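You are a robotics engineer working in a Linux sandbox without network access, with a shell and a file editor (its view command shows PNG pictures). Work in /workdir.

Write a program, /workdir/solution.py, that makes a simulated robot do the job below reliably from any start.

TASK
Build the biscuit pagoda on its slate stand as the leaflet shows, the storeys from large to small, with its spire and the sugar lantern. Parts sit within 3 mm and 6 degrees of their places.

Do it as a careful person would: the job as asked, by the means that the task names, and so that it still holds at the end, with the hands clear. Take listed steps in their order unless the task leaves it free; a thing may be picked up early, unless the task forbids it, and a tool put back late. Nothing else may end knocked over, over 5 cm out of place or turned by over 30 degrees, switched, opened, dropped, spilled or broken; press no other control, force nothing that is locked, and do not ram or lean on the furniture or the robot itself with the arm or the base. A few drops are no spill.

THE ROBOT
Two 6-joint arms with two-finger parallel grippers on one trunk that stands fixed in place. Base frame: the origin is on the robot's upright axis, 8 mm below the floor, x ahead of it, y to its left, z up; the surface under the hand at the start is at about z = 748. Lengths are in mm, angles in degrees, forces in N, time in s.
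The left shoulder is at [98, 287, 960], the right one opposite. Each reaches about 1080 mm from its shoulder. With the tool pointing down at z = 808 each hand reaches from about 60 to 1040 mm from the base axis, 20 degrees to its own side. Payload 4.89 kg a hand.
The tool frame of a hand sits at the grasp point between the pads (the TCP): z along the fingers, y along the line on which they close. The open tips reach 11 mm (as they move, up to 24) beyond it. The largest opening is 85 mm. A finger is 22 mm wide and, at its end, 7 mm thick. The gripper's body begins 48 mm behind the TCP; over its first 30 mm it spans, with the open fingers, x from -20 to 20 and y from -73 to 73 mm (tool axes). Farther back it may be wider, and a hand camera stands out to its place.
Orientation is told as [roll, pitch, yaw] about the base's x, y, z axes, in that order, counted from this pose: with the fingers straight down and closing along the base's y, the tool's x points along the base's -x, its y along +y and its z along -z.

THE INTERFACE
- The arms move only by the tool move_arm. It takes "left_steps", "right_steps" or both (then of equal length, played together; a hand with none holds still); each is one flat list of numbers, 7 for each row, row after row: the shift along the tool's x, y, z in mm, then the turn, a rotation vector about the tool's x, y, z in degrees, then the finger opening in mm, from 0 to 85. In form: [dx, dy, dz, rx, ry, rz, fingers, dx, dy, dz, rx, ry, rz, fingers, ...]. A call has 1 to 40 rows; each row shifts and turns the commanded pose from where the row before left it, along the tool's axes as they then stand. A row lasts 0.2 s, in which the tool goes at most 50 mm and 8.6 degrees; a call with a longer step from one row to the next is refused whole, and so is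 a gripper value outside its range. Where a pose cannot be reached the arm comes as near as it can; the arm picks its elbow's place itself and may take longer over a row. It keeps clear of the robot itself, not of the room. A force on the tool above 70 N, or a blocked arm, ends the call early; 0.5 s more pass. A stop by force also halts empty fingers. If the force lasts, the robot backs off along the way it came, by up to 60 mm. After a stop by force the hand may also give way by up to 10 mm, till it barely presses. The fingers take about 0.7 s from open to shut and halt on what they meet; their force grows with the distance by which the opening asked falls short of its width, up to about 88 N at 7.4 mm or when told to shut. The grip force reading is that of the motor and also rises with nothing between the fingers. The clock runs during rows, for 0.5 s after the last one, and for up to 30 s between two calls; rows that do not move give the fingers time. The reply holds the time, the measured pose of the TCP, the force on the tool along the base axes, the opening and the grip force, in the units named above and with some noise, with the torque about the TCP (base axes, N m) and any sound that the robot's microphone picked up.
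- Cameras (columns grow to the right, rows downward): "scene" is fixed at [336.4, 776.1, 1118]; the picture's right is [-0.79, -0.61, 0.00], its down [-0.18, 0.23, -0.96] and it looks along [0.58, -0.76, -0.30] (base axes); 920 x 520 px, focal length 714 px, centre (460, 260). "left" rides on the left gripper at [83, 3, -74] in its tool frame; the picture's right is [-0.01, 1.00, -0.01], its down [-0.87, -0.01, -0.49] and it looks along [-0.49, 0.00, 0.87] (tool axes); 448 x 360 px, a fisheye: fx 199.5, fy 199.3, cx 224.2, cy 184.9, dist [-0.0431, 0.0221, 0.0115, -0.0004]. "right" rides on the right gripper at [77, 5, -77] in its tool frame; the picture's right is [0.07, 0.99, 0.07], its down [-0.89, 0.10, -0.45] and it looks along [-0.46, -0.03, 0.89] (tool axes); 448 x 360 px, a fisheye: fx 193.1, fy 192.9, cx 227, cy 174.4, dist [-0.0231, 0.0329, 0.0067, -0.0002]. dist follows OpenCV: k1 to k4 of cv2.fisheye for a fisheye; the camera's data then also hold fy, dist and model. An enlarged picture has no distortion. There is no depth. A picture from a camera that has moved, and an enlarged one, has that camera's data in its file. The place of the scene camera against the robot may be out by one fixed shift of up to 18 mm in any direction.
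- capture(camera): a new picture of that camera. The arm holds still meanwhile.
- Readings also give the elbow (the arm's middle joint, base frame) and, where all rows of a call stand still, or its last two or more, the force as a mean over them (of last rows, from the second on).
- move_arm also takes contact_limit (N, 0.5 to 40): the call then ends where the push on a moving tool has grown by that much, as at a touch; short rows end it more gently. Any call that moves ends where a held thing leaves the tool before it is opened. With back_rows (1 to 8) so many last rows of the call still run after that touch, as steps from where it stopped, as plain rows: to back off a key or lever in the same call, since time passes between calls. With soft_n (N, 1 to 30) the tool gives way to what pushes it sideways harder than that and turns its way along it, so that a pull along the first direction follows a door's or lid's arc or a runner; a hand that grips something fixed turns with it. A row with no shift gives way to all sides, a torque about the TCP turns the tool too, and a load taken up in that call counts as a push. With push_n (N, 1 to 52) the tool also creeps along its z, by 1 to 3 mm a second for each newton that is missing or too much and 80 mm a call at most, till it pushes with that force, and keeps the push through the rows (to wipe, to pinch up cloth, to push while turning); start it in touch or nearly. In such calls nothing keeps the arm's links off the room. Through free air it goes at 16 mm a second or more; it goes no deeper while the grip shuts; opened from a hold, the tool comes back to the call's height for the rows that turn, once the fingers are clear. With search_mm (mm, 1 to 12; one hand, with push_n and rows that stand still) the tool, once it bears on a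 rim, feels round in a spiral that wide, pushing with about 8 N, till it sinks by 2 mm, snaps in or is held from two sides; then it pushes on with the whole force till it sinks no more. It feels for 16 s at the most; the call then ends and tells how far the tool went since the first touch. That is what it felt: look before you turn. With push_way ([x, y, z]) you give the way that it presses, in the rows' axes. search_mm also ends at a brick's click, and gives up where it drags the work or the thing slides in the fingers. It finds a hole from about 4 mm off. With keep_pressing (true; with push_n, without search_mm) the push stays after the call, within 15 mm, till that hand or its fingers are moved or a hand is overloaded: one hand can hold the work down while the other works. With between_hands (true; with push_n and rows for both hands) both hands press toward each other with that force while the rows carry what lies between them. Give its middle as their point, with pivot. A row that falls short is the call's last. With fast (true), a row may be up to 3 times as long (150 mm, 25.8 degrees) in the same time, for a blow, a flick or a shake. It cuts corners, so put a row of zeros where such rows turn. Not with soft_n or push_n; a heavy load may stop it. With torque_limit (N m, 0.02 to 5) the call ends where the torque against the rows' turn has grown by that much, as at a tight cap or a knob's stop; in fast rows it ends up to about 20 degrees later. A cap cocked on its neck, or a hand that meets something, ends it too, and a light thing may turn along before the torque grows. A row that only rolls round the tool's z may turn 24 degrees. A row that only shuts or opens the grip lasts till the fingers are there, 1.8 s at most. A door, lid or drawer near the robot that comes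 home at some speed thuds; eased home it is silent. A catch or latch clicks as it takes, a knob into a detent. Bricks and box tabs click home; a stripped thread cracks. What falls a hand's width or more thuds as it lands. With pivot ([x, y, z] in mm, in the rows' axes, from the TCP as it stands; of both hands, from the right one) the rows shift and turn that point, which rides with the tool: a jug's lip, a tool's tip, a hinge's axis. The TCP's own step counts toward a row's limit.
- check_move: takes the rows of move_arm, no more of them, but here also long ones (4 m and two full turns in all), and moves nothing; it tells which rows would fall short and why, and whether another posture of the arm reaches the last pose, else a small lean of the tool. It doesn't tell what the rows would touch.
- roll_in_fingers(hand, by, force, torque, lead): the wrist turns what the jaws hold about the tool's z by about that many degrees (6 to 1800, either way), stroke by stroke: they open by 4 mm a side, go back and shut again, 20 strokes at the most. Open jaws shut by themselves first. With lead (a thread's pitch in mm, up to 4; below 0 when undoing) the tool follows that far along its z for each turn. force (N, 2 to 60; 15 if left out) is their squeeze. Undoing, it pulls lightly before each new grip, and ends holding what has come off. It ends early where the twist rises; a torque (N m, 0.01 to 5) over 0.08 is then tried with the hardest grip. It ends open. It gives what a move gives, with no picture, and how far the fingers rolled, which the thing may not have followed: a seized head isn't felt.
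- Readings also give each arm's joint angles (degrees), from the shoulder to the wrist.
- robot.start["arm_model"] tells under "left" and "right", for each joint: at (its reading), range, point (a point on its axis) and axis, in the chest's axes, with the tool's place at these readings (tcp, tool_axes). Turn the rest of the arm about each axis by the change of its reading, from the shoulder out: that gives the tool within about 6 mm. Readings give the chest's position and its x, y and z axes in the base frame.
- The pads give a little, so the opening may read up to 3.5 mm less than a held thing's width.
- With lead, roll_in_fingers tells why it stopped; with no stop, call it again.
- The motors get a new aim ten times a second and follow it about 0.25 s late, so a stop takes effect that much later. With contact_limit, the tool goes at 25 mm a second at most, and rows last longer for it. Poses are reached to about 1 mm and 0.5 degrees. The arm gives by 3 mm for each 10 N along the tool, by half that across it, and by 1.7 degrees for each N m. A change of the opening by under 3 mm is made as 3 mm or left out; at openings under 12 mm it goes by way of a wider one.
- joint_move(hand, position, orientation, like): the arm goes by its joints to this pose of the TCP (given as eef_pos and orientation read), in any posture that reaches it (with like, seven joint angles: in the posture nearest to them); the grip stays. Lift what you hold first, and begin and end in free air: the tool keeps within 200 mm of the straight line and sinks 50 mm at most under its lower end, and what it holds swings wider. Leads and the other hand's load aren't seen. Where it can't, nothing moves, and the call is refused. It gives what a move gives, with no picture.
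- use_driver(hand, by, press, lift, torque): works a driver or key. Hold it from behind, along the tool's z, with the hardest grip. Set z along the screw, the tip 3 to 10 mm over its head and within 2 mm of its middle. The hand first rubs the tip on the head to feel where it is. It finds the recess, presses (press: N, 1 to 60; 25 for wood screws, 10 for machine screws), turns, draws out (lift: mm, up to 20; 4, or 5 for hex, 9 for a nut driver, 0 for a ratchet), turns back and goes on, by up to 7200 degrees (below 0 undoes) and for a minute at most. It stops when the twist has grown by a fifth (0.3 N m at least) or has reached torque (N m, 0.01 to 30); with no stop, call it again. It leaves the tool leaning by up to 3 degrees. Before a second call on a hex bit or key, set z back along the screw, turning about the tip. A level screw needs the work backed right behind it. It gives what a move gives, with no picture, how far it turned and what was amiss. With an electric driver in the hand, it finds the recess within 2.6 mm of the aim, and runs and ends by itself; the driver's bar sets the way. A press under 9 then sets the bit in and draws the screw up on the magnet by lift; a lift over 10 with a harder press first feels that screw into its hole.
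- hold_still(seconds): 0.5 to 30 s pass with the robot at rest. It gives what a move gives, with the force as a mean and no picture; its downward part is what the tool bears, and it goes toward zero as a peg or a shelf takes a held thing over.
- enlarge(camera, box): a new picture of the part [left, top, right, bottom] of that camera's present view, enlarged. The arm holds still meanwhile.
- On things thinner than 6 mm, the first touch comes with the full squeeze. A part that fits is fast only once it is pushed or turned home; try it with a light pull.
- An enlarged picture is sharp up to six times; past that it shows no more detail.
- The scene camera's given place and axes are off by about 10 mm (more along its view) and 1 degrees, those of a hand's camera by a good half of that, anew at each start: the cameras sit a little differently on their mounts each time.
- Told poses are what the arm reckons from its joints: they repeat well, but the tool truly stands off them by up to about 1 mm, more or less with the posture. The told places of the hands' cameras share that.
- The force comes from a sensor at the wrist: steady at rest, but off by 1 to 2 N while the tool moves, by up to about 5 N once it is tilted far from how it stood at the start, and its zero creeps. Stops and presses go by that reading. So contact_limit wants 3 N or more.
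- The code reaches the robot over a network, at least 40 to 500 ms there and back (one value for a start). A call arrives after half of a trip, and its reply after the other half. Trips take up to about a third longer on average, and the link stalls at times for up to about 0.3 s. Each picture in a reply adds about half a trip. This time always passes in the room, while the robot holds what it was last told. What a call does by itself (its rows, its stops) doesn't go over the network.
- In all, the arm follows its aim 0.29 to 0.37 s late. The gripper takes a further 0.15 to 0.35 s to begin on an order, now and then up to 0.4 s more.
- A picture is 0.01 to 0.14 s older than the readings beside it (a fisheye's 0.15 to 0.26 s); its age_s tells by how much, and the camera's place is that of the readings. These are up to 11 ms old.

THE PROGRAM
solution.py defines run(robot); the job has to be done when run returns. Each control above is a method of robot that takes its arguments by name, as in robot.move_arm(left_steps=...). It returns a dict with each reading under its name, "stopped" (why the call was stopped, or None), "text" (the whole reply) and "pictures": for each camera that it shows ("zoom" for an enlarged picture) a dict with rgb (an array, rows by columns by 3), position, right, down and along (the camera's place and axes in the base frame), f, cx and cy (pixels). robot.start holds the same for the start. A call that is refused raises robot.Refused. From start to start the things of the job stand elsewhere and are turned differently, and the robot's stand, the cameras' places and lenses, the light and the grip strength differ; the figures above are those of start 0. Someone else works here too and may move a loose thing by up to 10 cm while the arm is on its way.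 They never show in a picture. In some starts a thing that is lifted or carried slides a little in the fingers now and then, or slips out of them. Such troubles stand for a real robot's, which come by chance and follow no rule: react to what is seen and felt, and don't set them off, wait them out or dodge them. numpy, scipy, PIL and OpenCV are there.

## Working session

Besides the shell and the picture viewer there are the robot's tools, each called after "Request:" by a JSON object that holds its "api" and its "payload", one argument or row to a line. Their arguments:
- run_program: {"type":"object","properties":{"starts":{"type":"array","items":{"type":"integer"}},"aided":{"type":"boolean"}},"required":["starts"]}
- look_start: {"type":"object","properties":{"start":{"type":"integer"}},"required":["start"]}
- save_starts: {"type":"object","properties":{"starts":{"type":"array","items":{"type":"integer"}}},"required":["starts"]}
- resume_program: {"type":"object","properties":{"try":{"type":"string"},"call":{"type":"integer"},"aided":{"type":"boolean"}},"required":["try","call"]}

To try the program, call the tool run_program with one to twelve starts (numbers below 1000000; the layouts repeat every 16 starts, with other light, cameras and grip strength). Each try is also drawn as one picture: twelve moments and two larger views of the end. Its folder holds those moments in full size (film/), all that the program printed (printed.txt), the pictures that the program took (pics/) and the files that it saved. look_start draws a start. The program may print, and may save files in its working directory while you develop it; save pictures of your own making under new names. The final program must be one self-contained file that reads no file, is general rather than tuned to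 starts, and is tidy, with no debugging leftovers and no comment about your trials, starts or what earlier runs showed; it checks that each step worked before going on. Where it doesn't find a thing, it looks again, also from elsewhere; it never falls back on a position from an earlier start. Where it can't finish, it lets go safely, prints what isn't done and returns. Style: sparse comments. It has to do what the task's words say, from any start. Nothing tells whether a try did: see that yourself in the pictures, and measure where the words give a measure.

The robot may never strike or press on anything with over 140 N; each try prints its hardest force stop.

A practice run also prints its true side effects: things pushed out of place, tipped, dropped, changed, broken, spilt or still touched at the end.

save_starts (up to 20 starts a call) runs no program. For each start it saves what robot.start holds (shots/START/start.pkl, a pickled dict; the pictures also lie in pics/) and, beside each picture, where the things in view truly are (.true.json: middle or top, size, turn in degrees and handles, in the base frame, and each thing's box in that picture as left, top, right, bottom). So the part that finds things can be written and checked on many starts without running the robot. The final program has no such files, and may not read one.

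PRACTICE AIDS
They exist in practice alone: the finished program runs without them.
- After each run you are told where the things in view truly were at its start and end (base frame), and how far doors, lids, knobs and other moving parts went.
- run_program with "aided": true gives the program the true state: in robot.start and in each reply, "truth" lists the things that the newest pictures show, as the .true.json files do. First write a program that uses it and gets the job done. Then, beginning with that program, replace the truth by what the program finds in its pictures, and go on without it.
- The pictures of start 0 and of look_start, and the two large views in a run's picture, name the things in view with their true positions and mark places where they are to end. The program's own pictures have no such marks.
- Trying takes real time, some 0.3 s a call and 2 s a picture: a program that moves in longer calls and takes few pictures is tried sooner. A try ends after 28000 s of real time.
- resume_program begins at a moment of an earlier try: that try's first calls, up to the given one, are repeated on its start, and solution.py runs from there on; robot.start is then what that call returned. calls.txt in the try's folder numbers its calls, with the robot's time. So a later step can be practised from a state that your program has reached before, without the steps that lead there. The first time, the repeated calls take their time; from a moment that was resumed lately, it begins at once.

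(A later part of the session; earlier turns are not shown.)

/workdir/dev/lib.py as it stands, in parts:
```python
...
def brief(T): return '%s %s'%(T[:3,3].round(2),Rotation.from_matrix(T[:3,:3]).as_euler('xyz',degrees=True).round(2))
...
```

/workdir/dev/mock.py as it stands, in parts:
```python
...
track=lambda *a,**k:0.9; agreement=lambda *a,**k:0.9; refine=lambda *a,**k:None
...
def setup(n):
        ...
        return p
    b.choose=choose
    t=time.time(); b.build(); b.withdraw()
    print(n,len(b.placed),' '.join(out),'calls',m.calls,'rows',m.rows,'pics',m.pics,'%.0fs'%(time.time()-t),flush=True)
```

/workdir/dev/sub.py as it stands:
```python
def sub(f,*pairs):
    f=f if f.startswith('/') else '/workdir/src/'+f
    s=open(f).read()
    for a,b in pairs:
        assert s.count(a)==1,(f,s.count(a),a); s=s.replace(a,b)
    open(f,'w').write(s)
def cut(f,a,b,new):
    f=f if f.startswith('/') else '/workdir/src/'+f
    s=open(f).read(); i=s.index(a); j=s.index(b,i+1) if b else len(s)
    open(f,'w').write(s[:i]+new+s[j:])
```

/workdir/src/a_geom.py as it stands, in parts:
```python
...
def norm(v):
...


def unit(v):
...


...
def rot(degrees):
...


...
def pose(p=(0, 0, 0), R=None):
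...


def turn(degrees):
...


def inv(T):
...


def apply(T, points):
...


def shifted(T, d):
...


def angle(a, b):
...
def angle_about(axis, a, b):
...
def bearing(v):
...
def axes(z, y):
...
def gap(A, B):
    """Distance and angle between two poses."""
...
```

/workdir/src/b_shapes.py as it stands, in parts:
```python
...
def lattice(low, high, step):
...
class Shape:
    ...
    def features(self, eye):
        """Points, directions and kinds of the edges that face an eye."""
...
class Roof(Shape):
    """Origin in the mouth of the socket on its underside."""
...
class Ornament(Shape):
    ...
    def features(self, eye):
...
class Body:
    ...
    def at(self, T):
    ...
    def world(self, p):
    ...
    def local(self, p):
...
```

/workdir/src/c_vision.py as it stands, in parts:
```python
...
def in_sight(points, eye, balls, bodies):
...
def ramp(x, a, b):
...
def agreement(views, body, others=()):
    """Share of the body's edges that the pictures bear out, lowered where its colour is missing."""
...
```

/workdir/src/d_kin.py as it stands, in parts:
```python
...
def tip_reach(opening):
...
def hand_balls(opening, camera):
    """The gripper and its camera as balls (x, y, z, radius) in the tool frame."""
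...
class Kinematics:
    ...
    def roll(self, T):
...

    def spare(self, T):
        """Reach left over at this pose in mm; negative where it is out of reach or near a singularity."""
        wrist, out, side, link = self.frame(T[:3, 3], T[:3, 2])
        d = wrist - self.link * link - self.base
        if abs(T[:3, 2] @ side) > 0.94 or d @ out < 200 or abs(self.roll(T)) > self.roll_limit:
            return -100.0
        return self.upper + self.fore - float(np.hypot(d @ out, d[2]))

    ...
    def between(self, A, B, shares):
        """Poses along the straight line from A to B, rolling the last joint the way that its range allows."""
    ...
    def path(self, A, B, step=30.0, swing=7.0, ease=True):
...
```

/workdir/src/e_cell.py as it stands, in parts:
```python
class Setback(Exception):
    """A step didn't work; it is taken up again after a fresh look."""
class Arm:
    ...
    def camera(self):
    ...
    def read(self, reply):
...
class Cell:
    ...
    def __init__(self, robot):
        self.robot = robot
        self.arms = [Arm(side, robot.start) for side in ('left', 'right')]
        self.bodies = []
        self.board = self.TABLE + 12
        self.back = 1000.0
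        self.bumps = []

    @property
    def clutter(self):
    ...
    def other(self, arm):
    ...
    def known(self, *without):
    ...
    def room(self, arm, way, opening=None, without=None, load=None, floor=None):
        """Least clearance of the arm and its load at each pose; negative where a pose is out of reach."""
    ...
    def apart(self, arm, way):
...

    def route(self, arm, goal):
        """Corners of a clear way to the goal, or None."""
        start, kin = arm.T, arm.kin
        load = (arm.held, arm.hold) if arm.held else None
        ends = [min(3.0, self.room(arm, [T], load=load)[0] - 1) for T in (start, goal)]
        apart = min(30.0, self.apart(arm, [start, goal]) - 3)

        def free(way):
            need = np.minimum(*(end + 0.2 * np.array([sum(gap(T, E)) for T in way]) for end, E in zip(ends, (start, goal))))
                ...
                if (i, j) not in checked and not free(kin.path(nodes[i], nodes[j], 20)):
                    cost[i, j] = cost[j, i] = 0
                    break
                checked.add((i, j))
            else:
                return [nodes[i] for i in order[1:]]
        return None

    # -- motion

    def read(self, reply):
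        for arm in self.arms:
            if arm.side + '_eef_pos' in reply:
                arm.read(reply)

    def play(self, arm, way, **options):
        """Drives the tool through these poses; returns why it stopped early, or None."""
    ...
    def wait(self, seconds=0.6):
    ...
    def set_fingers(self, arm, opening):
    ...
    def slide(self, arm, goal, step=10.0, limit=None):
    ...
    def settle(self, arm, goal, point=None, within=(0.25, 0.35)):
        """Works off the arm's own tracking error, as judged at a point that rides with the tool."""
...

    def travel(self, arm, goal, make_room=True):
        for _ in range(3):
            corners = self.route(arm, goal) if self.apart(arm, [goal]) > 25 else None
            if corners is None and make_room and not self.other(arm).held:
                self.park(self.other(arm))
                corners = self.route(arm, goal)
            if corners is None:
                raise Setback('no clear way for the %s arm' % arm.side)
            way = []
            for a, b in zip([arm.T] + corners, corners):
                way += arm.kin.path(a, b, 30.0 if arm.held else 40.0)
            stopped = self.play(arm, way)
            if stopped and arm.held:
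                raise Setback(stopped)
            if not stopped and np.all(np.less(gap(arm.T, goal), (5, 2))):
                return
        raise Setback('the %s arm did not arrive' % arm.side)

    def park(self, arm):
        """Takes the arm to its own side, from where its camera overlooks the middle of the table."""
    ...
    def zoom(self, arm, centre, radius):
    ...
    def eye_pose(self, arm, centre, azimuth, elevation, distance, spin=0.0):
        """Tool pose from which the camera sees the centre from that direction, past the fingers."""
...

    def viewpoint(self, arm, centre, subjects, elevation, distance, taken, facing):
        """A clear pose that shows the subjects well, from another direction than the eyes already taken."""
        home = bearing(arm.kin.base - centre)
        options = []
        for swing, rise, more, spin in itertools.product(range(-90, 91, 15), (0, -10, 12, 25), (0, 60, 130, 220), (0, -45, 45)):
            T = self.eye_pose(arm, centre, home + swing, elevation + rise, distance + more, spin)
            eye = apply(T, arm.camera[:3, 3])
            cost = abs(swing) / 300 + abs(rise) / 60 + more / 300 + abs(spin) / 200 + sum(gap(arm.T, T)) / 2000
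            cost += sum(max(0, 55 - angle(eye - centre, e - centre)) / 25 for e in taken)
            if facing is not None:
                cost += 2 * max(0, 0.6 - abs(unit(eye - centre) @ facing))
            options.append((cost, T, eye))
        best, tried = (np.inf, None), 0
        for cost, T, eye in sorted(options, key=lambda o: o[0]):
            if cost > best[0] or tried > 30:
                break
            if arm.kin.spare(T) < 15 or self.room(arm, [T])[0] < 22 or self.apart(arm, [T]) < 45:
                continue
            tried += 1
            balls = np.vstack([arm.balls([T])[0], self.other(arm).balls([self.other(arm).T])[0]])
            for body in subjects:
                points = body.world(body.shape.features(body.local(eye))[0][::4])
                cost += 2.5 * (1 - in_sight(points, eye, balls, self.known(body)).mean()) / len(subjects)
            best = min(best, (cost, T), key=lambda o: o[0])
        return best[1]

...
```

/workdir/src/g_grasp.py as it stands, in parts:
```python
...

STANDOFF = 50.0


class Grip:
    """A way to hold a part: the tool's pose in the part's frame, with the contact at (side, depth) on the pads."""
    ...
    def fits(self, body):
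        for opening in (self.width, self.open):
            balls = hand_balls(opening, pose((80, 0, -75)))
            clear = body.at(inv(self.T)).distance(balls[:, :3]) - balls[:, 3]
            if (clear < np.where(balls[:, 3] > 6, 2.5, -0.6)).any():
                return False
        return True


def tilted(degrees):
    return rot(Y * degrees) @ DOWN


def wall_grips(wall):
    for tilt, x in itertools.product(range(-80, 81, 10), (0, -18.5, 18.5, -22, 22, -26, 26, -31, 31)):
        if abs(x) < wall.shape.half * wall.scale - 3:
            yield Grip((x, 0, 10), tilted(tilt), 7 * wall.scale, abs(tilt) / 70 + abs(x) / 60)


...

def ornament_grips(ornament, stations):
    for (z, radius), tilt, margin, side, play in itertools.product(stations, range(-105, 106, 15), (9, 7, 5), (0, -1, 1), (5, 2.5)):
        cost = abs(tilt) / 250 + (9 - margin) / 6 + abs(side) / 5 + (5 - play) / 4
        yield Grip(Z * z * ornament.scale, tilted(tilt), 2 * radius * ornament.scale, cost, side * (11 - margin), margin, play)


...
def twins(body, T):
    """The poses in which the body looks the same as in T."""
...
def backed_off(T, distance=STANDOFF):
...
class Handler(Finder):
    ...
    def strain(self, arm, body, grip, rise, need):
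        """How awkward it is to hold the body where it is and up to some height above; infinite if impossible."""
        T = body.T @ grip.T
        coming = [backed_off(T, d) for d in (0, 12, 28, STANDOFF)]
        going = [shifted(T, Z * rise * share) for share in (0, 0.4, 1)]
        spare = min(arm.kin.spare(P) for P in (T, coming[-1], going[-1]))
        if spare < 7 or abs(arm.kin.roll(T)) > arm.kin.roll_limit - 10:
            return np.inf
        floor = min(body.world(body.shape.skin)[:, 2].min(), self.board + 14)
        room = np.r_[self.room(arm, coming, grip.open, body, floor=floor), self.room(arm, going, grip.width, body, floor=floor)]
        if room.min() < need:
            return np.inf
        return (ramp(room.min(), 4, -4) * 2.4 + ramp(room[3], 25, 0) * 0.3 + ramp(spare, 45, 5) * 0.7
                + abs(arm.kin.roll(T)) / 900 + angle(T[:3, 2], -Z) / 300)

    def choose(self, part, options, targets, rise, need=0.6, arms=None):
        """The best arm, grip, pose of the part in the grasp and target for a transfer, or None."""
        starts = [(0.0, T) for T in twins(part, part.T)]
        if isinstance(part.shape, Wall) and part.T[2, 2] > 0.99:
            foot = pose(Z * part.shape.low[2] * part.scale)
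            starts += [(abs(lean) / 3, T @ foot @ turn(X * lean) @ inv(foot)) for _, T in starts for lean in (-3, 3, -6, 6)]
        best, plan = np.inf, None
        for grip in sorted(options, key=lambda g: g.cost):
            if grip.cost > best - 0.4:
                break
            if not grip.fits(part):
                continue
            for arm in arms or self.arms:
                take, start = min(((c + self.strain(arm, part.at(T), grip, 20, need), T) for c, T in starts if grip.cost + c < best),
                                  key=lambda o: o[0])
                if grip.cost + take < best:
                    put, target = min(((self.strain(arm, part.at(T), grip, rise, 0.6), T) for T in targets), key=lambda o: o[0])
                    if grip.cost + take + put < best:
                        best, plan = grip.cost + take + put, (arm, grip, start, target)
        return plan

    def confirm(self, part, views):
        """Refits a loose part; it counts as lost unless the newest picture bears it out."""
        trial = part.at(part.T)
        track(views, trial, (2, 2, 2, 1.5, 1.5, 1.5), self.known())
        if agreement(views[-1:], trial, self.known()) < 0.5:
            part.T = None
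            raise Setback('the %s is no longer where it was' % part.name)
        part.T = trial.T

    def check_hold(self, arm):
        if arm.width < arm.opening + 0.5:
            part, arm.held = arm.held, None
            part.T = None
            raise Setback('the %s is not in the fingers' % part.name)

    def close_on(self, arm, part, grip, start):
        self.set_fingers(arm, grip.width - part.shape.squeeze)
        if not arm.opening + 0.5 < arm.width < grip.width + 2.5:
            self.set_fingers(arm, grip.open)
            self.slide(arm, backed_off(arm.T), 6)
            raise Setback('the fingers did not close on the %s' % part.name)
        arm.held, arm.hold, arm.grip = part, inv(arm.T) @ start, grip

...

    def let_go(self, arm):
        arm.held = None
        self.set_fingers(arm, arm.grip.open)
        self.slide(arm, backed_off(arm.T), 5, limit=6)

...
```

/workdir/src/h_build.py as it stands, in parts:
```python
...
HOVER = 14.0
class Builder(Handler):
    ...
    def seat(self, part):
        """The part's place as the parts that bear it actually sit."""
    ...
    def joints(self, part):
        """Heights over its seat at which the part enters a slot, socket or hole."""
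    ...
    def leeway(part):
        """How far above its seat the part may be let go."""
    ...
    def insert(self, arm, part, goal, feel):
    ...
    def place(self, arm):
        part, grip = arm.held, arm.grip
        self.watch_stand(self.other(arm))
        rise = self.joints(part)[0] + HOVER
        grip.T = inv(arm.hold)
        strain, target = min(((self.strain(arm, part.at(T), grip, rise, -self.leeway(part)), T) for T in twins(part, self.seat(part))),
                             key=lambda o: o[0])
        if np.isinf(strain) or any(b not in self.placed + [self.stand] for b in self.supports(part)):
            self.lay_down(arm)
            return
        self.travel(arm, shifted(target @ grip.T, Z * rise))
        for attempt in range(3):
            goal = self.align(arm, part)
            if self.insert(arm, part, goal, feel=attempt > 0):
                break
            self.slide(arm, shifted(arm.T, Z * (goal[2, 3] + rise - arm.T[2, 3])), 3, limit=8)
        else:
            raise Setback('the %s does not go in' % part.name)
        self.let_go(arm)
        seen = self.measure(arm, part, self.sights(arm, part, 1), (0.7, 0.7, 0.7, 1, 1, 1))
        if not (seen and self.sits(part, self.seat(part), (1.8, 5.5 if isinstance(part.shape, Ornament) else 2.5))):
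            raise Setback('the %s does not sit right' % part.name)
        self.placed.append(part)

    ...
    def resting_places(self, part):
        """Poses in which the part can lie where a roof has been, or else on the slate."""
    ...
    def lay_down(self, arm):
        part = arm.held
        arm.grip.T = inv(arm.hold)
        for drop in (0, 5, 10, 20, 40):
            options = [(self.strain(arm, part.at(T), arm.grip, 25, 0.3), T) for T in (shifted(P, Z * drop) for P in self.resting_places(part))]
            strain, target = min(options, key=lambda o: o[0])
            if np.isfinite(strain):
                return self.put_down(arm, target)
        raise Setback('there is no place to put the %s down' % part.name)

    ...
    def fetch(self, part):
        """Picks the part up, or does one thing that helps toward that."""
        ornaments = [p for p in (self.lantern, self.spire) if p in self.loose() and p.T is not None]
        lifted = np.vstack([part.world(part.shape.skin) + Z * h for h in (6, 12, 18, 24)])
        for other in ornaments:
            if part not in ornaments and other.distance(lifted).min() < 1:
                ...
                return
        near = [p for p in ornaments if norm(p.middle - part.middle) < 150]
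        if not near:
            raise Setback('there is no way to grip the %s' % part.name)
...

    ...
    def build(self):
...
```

```bash
cd /workdir && cat > dev/t6.py <<'E'
__name__='x'; exec(open('/workdir/dev/mock.py').read())
m,b=setup(2)
for p in b.parts[:7]: p.T=b.seat(p); b.placed.append(p)
p=b.parts[7]
for arm in b.arms:
  for g in wall_grips(p):
    c=apply(g.T,(0,0,tip_reach(g.width)-11))
    if abs(abs(c[0])-22)>0.1 or g.T[0,2]*c[0]>0: continue
    T=b.seat(p)@g.T
    print(arm.side[0],int(angle_about(Y,-Z,g.T[:3,2])),c[0].round(),'pick',[int(arm.kin.spare(P@g.T)) for P in twins(p,p.T)],'put',[int(arm.kin.spare(shifted(T,Z*h))) for h in (0,55,63)],end=' | ')
print()
for n in (8,1):
    m,b=setup(n)
    tr=b.travel
    def travel(arm,goal,**k):
        try: tr(arm,goal,**k)
        except Setback:
            import traceback; print([f.name for f in traceback.extract_stack()[-5:]],arm.side,brief(arm.T),brief(goal),'apart',b.apart(arm,[arm.T]),b.apart(arm,[goal]),'room',b.room(arm,[arm.T,goal]),'other',brief(b.other(arm).T),arm.kin.roll(arm.T),arm.kin.roll(goal)); raise KeyError
    b.travel=travel
    try: b.build()
    except KeyError: pass
E
export OMP_NUM_THREADS=1 OPENBLAS_NUM_THREADS=1; python dev/t6.py
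```

```text
l -80 -22.0 pick [-100, 150] put [-100, -100, -100] | l -70 -22.0 pick [-100, 172] put [-46, -55, -57] | l -59 -22.0 pick [-284, 182] put [-33, -43, -45] | l -50 -22.0 pick [-246, 179] put [-24, -36, -38] | l -40 -22.0 pick [-204, 164] put [-17, -30, -32] | l -29 -22.0 pick [-160, 138] put [-10, -25, -27] | l -20 -22.0 pick [-114, 104] put [-4, -19, -22] | l -10 -22.0 pick [-68, 64] put [1, -14, -17] | l 0 -22.0 pick [-22, 20] put [7, -9, -11] | l 0 22.0 pick [20, -22] put [12, -4, -7] | l 10 22.0 pick [64, -68] put [14, -1, -4] | l 20 22.0 pick [104, -114] put [17, 0, -1] | l 29 22.0 pick [138, -160] put [18, 2, 0] | l 40 22.0 pick [164, -204] put [17, 3, 1] | l 50 22.0 pick [179, -246] put [15, 2, 0] | l 59 22.0 pick [182, -284] put [8, -2, -4] | l 70 22.0 pick [172, -318] put [-5, -15, -16] | l 80 22.0 pick [-100, -347] put [-32, -40, -42] | r -80 -22.0 pick [-445, -190] put [77, 81, 82] | r -70 -22.0 pick [-416, -156] put [101, 100, 100] | r -59 -22.0 pick [-387, -140] put [104, 99, 98] | r -50 -22.0 pick [-358, -137] put [92, 84, 83] | r -40 -22.0 pick [-330, -141] put [72, 61, 59] | r -29 -22.0 pick [-303, -152] put [45, 32, 30] | r -20 -22.0 pick [-277, -167] put [15, 1, -1] | r -10 -22.0 pick [-251, -185] put [-17, -32, -35] | r 0 -22.0 pick [-227, -206] put [-51, -67, -69] | r 0 22.0 pick [-206, -227] put [-83, -98, -100] | r 10 22.0 pick [-185, -251] put [-118, -133, -136] | r 20 22.0 pick [-167, -277] put [-154, -168, -170] | r 29 22.0 pick [-152, -303] put [-188, -202, -204] | r 40 22.0 pick [-141, -330] put [-222, -234, -236] | r 50 22.0 pick [-137, -358] put [-254, -265, -267] | r 59 22.0 pick [-140, -387] put [-285, -294, -296] | r 70 22.0 pick [-156, -416] put [-313, -322, -323] | r 80 22.0 pick [-190, -445] put [-340, -346, -347] | 
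['place', 'align', 'sights', 'look', 'travel'] right [ 741.64 -168.81  994.33] [ 180.     51.   -106.39] [681.31  40.05 938.49] [120.94  36.88  74.97] apart 80.56448511418667 45.68473962592991 room [99. 99.] other [789.78 -21.84 905.38] [-180.    0. -171.] -73.49996361538818 110.2067709237474
['<module>', 'build', 'advance', 'place', 'travel'] left [ 808.04 -265.78  830.72] [180.  45. 142.] [899.86  83.12 840.69] [180.  45.  74.] apart 73.81536910539747 410.32845598463445 room [17.27  3.89] other [ 583.44 -249.05 1072.82] [-180.   48. -125.] -2.612975443376399 -108.78168344903212
```

```bash
cd /workdir && python - <<'E'
import sys; sys.path.insert(0,'dev')
from sub import *
cut('e_cell.py',"    def route(self","    # -- motion",'''    def route(self, arm, goal, margin=18.0):
        """Corners of a clear way to the goal, or None. The clearance asked for grows with the distance from both ends."""
        start, kin = arm.T, arm.kin
        load = (arm.held, arm.hold) if arm.held else None
        ends = [min(3.0, self.room(arm, [T], load=load)[0] - 1) for T in (start, goal)]
        apart = min(30.0, self.apart(arm, [start, goal]) - 3)

        def free(way):
            need = np.minimum(*(end + margin / 90 * np.array([sum(gap(T, E)) for T in way]) for end, E in zip(ends, (start, goal))))
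            return (self.room(arm, way, load=load) > np.minimum(need, margin)).all() and self.apart(arm, way) > apart

        def linked(A, B):
            return free(kin.between(A, B, (0.25, 0.5, 0.75))) and free(kin.path(A, B, margin + 2, 5))

        if linked(start, goal):
            return [goal]
        rng = np.random.default_rng(1)
        nodes = [shifted(T, rng.uniform((-300, -220, -20), (60, 220, 260))) for T in kin.between(start, goal, rng.uniform(size=60))]
        for T, E in ((start, goal), (goal, start)):
            steps = [25 * Z, 70 * Z, 160 * Z, Z * (E[2, 3] - T[2, 3] + 25), -60 * T[:3, 2], -130 * T[:3, 2]]
            steps += [size * unit(rng.normal(size=3) + 0.6 * (Z - T[:3, 2] - X)) for size in np.linspace(30, 280, 36)]
            nodes += [shifted(T, d) for d in steps]
        nodes.sort(key=lambda T: gap(T, start)[0] + gap(T, goal)[0] - 0.5 * T[2, 3])
        trees = [[[start]], [[goal]]]
        for T in filter(lambda T: free([T]), nodes):
            joined = []
            for tree in trees:
                nearest = tree[:1] + sorted(tree[1:], key=lambda branch: sum(gap(branch[-1], T)))[:2]
                branch = next((branch for branch in nearest if linked(branch[-1], T)), None)
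                if branch:
                    tree.append(branch + [T])
                    joined.append(branch)
            if len(joined) == 2:
                return joined[0][1:] + [T] + joined[1][::-1]
        return None

''')
cut('e_cell.py',"    def travel(self","            way = []\n",'''    def travel(self, arm, goal, make_room=True):
        for _ in range(3):
            corners = self.route(arm, goal) if self.apart(arm, [goal]) > 25 else None
            if corners is None and make_room and not self.other(arm).held:
                self.park(self.other(arm))
                corners = self.route(arm, goal)
            corners = corners or self.route(arm, goal, 7.0)
            if corners is None or self.apart(arm, [goal]) < 3:
                raise Setback('no clear way for the %s arm' % arm.side)
''')
cut('e_cell.py',"    def viewpoint(self",None,'''    def viewpoints(self, arm, centre, subjects, elevation, distance, taken, facing):
        """Clear poses that show the subjects well from other directions than the eyes already taken, best first."""
        home, other = bearing(arm.kin.base - centre), self.other(arm)
        options = []
        for swing, rise, more, spin in itertools.product(range(-90, 91, 15), (0, -10, 12, 25), (0, 60, 130, 220), (0, -45, 45)):
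            T = self.eye_pose(arm, centre, home + swing, elevation + rise, distance + more, spin)
            eye = apply(T, arm.camera[:3, 3])
            cost = abs(swing) / 300 + abs(rise) / 60 + more / 300 + abs(spin) / 200 + sum(gap(arm.T, T)) / 2000
            cost += sum(max(0, 55 - angle(eye - centre, e - centre)) / 25 for e in taken) + self.chance.uniform(0, 0.08)
            if facing is not None:
                cost += 2 * max(0, 0.6 - abs(unit(eye - centre) @ facing))
            options.append((cost, T, eye))
        found = []
        for cost, T, eye in sorted(options, key=lambda o: o[0]):
            if len(found) > 30 or len(found) > 3 and cost > min(f[0] for f in found):
                break
            if arm.kin.spare(T, 0.85) < 15 or self.room(arm, [T])[0] < 22 or self.apart(arm, [T]) < 50:
                continue
            balls = np.vstack([arm.balls([T])[0], other.balls([other.T])[0]])
            for body in subjects:
                points = body.world(body.shape.features(body.local(eye))[0][::4])
                cost += 2.5 * (1 - in_sight(points, eye, balls, self.known(body)).mean()) / len(subjects)
            found.append((cost, T))
        return [T for _, T in sorted(found, key=lambda f: f[0])]

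    def look(self, arm, centre, radius, subjects, count=2, elevation=45, distance=220, facing=None, taken=()):
        other, views = self.other(arm), []
        if not other.held and norm(other.T[:3, 3] - centre) < 330:
            self.park(other)
        for _ in range(count):
            options = self.viewpoints(arm, centre, subjects, elevation, distance, [*taken, *(v.eye for v in views)], facing)
            T = next((T for T in options[:4] if not other.held or self.route(arm, T)), None)
            if T is None:
                raise Setback('no viewpoint for the %s arm' % arm.side)
            if sum(gap(arm.T, T)) > 30:
                self.travel(arm, T)
                self.wait()
            views.append(self.zoom(arm, centre, radius))
        return views


''')
sub('e_cell.py',("        self.bumps = []\n","        self.bumps = []\n        self.chance = np.random.default_rng(0)\n"))
sub('d_kin.py',("def spare(self, T):","def spare(self, T, askew=0.94):"),("@ side) > 0.94 or","@ side) > askew or"))

cut('g_grasp.py',"def wall_grips(","def ornament_grips(",'''def shallow_grip(frame, tilt, low, high, width, cost):
    """Grips the band between two heights in a frame, with the pads' lowest corner on its lower edge."""
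    pad = lattice((-11, 0, -36), (11, 0, 0), 1).reshape(-1, 3) @ tilted(tilt).T
    rise = low - pad[:, 2].min()
    across = pad[pad[:, 2] + rise < high, 0].mean()
    return Grip(apply(frame, (-across, 0, rise)), frame[:3, :3] @ tilted(tilt), width, cost, depth=0)


def wall_grips(wall):
    for tilt, x in itertools.product(range(-80, 81, 10), (0, -18.5, 18.5, -22, 22, -26, 26, -31, 31)):
        if abs(x) < wall.shape.half * wall.scale - 3:
            yield Grip((x, 0, 10), tilted(tilt), 7 * wall.scale, abs(tilt) / 70 + abs(x) / 60)


def fallen_wall_grips(wall):
    """Grips from any side, on the faces or on the edges, that leave room for the other hand."""
    for tilt, x, z in itertools.product(range(-180, 180, 15), (-22, 22), (-10, 10)):
        yield Grip((x, 0, z), tilted(tilt), 7 * wall.scale, abs(tilt) / 900)
    for face, tilt, (x, width) in itertools.product((-90, 90), range(-45, 46, 15), ((0, 52), (-31, 42), (31, 42))):
        frame = pose(X * x * wall.scale, rot(X * face))
        yield shallow_grip(frame, tilt, -2.2, 3.3, width * wall.scale, 0.3 + abs(tilt) / 40 + abs(x) / 100)


def roof_grips(roof):
    low, high, width = np.array([17.3, Roof.height, 2 * Roof.block]) * roof.scale
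    for tilt in range(-60, 61, 6):
        yield shallow_grip(np.eye(4), tilt, low, high, width, abs(tilt) / 50)


''')
sub('g_grasp.py',('''        return True


def tilted''','''        return True

    def clear_of(self, other):
        mine, its = (np.vstack([hand_balls(opening, CAMERA) for opening in (g.width, g.open)]) for g in (self, other))
        return float((cdist(apply(self.T, mine[:, :3]), apply(other.T, its[:, :3])) - mine[:, 3:] - its[:, 3]).min())


def tilted'''),("pose((80, 0, -75)))\n","CAMERA)\n"),("STANDOFF = 50.0\n","STANDOFF = 50.0\nCAMERA = pose((80, 0, -75), rot(-28 * Y))\n"),
("+ angle(T[:3, 2], -Z) / 300)","+ angle(T[:3, 2], -Z) / 300 + ramp(abs(T[1, 3] - arm.kin.base[1]), 480, 800))"))
cut('g_grasp.py',"    def choose(self","    def confirm(",'''    def best_target(self, arm, part, grip, targets, rise, need=0.6):
        return min(((self.strain(arm, part.at(T), grip, rise, need), T) for T in targets), key=lambda o: o[0])

    def best_start(self, arm, part, grip, need=0.6):
        """The part's pose in the grasp; a wall that is hard to reach may be leant a little in its holder."""
        best = self.best_target(arm, part, grip, twins(part, part.T), 20, need)
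        foot = pose(Z * part.shape.low[2] * part.scale)
        for lean in (3, 6):
            if isinstance(part.shape, Wall) and part.T[2, 2] > 0.99 and best[0] > lean / 3:
                leant = twins(part, part.T @ foot @ turn(X * lean) @ inv(foot)) + twins(part, part.T @ foot @ turn(-X * lean) @ inv(foot))
                strain, T = self.best_target(arm, part, grip, leant, 20, need)
                best = min(best, (strain + lean / 3, T), key=lambda o: o[0])
        return best

    def choose(self, part, options, targets, rise, need=0.6):
        """The best arm, grip, pose of the part in the grasp and target for a transfer, or None."""
        best, plan = np.inf, None
        for grip in sorted(options, key=lambda g: g.cost):
            if grip.cost > best - 0.5:
                break
            for arm in self.arms if grip.fits(part) else []:
                take, start = self.best_start(arm, part, grip, need)
                if grip.cost + take < best:
                    put, target = self.best_target(arm, part, grip, targets, rise)
                    if grip.cost + take + put < best:
                        best, plan = grip.cost + take + put, (arm, grip, start, target)
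        return plan

    def meeting(self, giver, first, second):
        """A pose in free air at which both arms can hold a part with these grips, or None."""
        taker, a, b = self.other(giver), first.T[:3, 2], second.T[:3, 2]
        if not 55 < angle(a, b) < 150 or first.clear_of(second) < 5:
            return None
        for (x, height), dip, swing in itertools.product(((560, 220), (600, 380)), (45, 20, 70), (0, -20, 20)):
            R = rot(Z * swing) @ axes(rot(Y * dip) @ X, taker.kin.base - giver.kin.base) @ axes(a + b, a - b).T
            P = pose((x, 0, self.board + height), R)
            hands = (giver, P @ first.T), (taker, P @ second.T)
            if all(min(arm.kin.spare(Q, 0.85) for Q in (T, backed_off(T))) > 20 and abs(arm.kin.roll(T)) < 150
                   and self.room(arm, [T, backed_off(T)], 60).min() > 40 for arm, T in hands):
                mine, its = (arm.kin.balls(T) for arm, T in hands)
                if (cdist(mine[:, :3], its[:, :3]) - mine[:, 3:] - its[:, 3]).min() > 40:
                    return P
        return None

    def choose_handover(self, part, offers, options, targets, rise):
        """The giving arm, its grip, the part's pose in it, the other arm's grip and where they meet, or None."""
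        offers, options = ([g for g in some if g.fits(part)] for some in (offers, options))
        plans = []
        for giver in self.arms:
            takes = [(g, *self.best_start(giver, part, g)) for g in offers]
            puts = [(g, self.best_target(self.other(giver), part, g, targets, rise)[0]) for g in options]
            plans += [(first.cost + take + second.cost + put, giver, first, start, second)
                      for first, take, start in takes for second, put in puts if np.isfinite(take + put)]
        for _, giver, first, start, second in sorted(plans, key=lambda p: p[0]):
            P = self.meeting(giver, first, second)
            if P is not None:
                return giver, first, start, second, P
        return None

''')
cut('g_grasp.py',"    def close_on(self","    def let_go(",'''    def seize(self, arm, part, grip, offset):
        """Looks at the part from afar and from close by, then closes the fingers on it."""
        self.set_fingers(arm, 85)
        views = self.look(arm, part.middle, part.radius + 8, [part], 1, facing=part.T[:3, 1] if isinstance(part.shape, Wall) else None)
        self.confirm(part, views)
        self.set_fingers(arm, grip.open)
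        self.travel(arm, backed_off(part.T @ offset @ grip.T))
        self.wait()
        self.confirm(part, views + [self.zoom(arm, part.middle, part.radius)])
        start = part.T @ offset
        goal = start @ grip.T
        blocked = self.slide(arm, backed_off(goal, 28), 4, 5) or self.slide(arm, goal, 2, 5)
        if not blocked:
            self.settle(arm, goal)
            self.set_fingers(arm, grip.width - part.shape.squeeze)
        if blocked or not arm.opening + 0.5 < arm.width < grip.width + 2.5:
            self.set_fingers(arm, grip.open)
            self.slide(arm, backed_off(goal), 6)
            raise Setback('the fingers did not get hold of the %s' % part.name)
        arm.held, arm.hold, arm.grip = part, inv(arm.T) @ start, grip

    def pick(self, part, arm, grip, start):
        self.seize(arm, part, grip, inv(part.T) @ start)
        stuck = self.slide(arm, shifted(arm.T, 20 * Z), 3, 15)
        self.check_hold(arm)
        if stuck:
            self.let_go(arm)
            raise Setback('the %s does not come free' % part.name)

    def hand_over(self, giver, grip, meeting):
        taker = self.other(giver)
        self.park(taker)
        self.travel(giver, meeting @ inv(giver.hold))
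        self.seize(taker, giver.held, grip, np.eye(4))
        self.let_go(giver)
        self.check_hold(taker)
        self.park(giver)

''')
cut('g_grasp.py',"    def confirm(self","    def check_hold(",'''    def confirm(self, part, views):
        """Refits a part; it counts as lost unless the newest picture bears it out."""
        holders = [arm for arm in self.arms if arm.held is part]
        for doubt in ((2, 2, 2, 1.5, 1.5, 1.5), (5, 5, 3, 6, 6, 6)):
            trial = part.at(part.T)
            track(views, trial, doubt, self.known())
            if agreement(views[-1:], trial, self.known()) > 0.5:
                part.T = trial.T
                for arm in holders:
                    arm.hold = inv(arm.T) @ part.T
                return
        part.T = part.T if holders else None
        raise Setback('the %s is no longer where it was' % part.name)

''')
sub('h_build.py',('''        strain, target = min(((self.strain(arm, part.at(T), grip, rise, -self.leeway(part)), T) for T in twins(part, self.seat(part))),
                             key=lambda o: o[0])
''','''        strain, target = self.best_target(arm, part, grip, twins(part, self.seat(part)), rise, -self.leeway(part))
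'''),('''            options = [(self.strain(arm, part.at(T), arm.grip, 25, 0.3), T) for T in (shifted(P, Z * drop) for P in self.resting_places(part))]
            strain, target = min(options, key=lambda o: o[0])
''','''            strain, target = self.best_target(arm, part, arm.grip, [shifted(T, Z * drop) for T in self.resting_places(part)], 25, 0.3)
'''),('''        near = [p for p in ornaments if norm(p.middle - part.middle) < 150]
''','''        if isinstance(part.shape, Wall):
            plan = self.choose_handover(part, fallen_wall_grips(part), wall_grips(part), twins(part, self.seat(part)),
                                        self.joints(part)[0] + HOVER)
            if plan:
                self.pick(part, *plan[:3])
                return self.hand_over(plan[0], *plan[3:])
        near = [p for p in ornaments if norm(p.middle - part.middle) < 150]
'''))
sub('/workdir/dev/mock.py',("    b.choose=choose\n","    b.choose=choose\n    ho=b.hand_over\n    b.hand_over=lambda *a:(out.append('HANDOVER'),ho(*a))\n"))
E
export OMP_NUM_THREADS=1 OPENBLAS_NUM_THREADS=1; (timeout 400 python dev/mock.py 1 2 3 > /tmp/a.txt 2>&1 & timeout 400 python dev/mock.py 8 14 > /tmp/b.txt 2>&1; wait); uniq -c /tmp/a.txt | tail -20; uniq -c /tmp/b.txt | tail -20
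```

```text
      1 1 11 lwu:L0/0 lwd:L0/0 lr:R6/6 mwu:L0/0 mwd:L0/0 mr:R6/6 swu:L0/0 swd:L0/0 sr:L0/0 sl:L45/45(17s) s:R29/29(6s) calls 399 rows 2220 pics 113 45s
```

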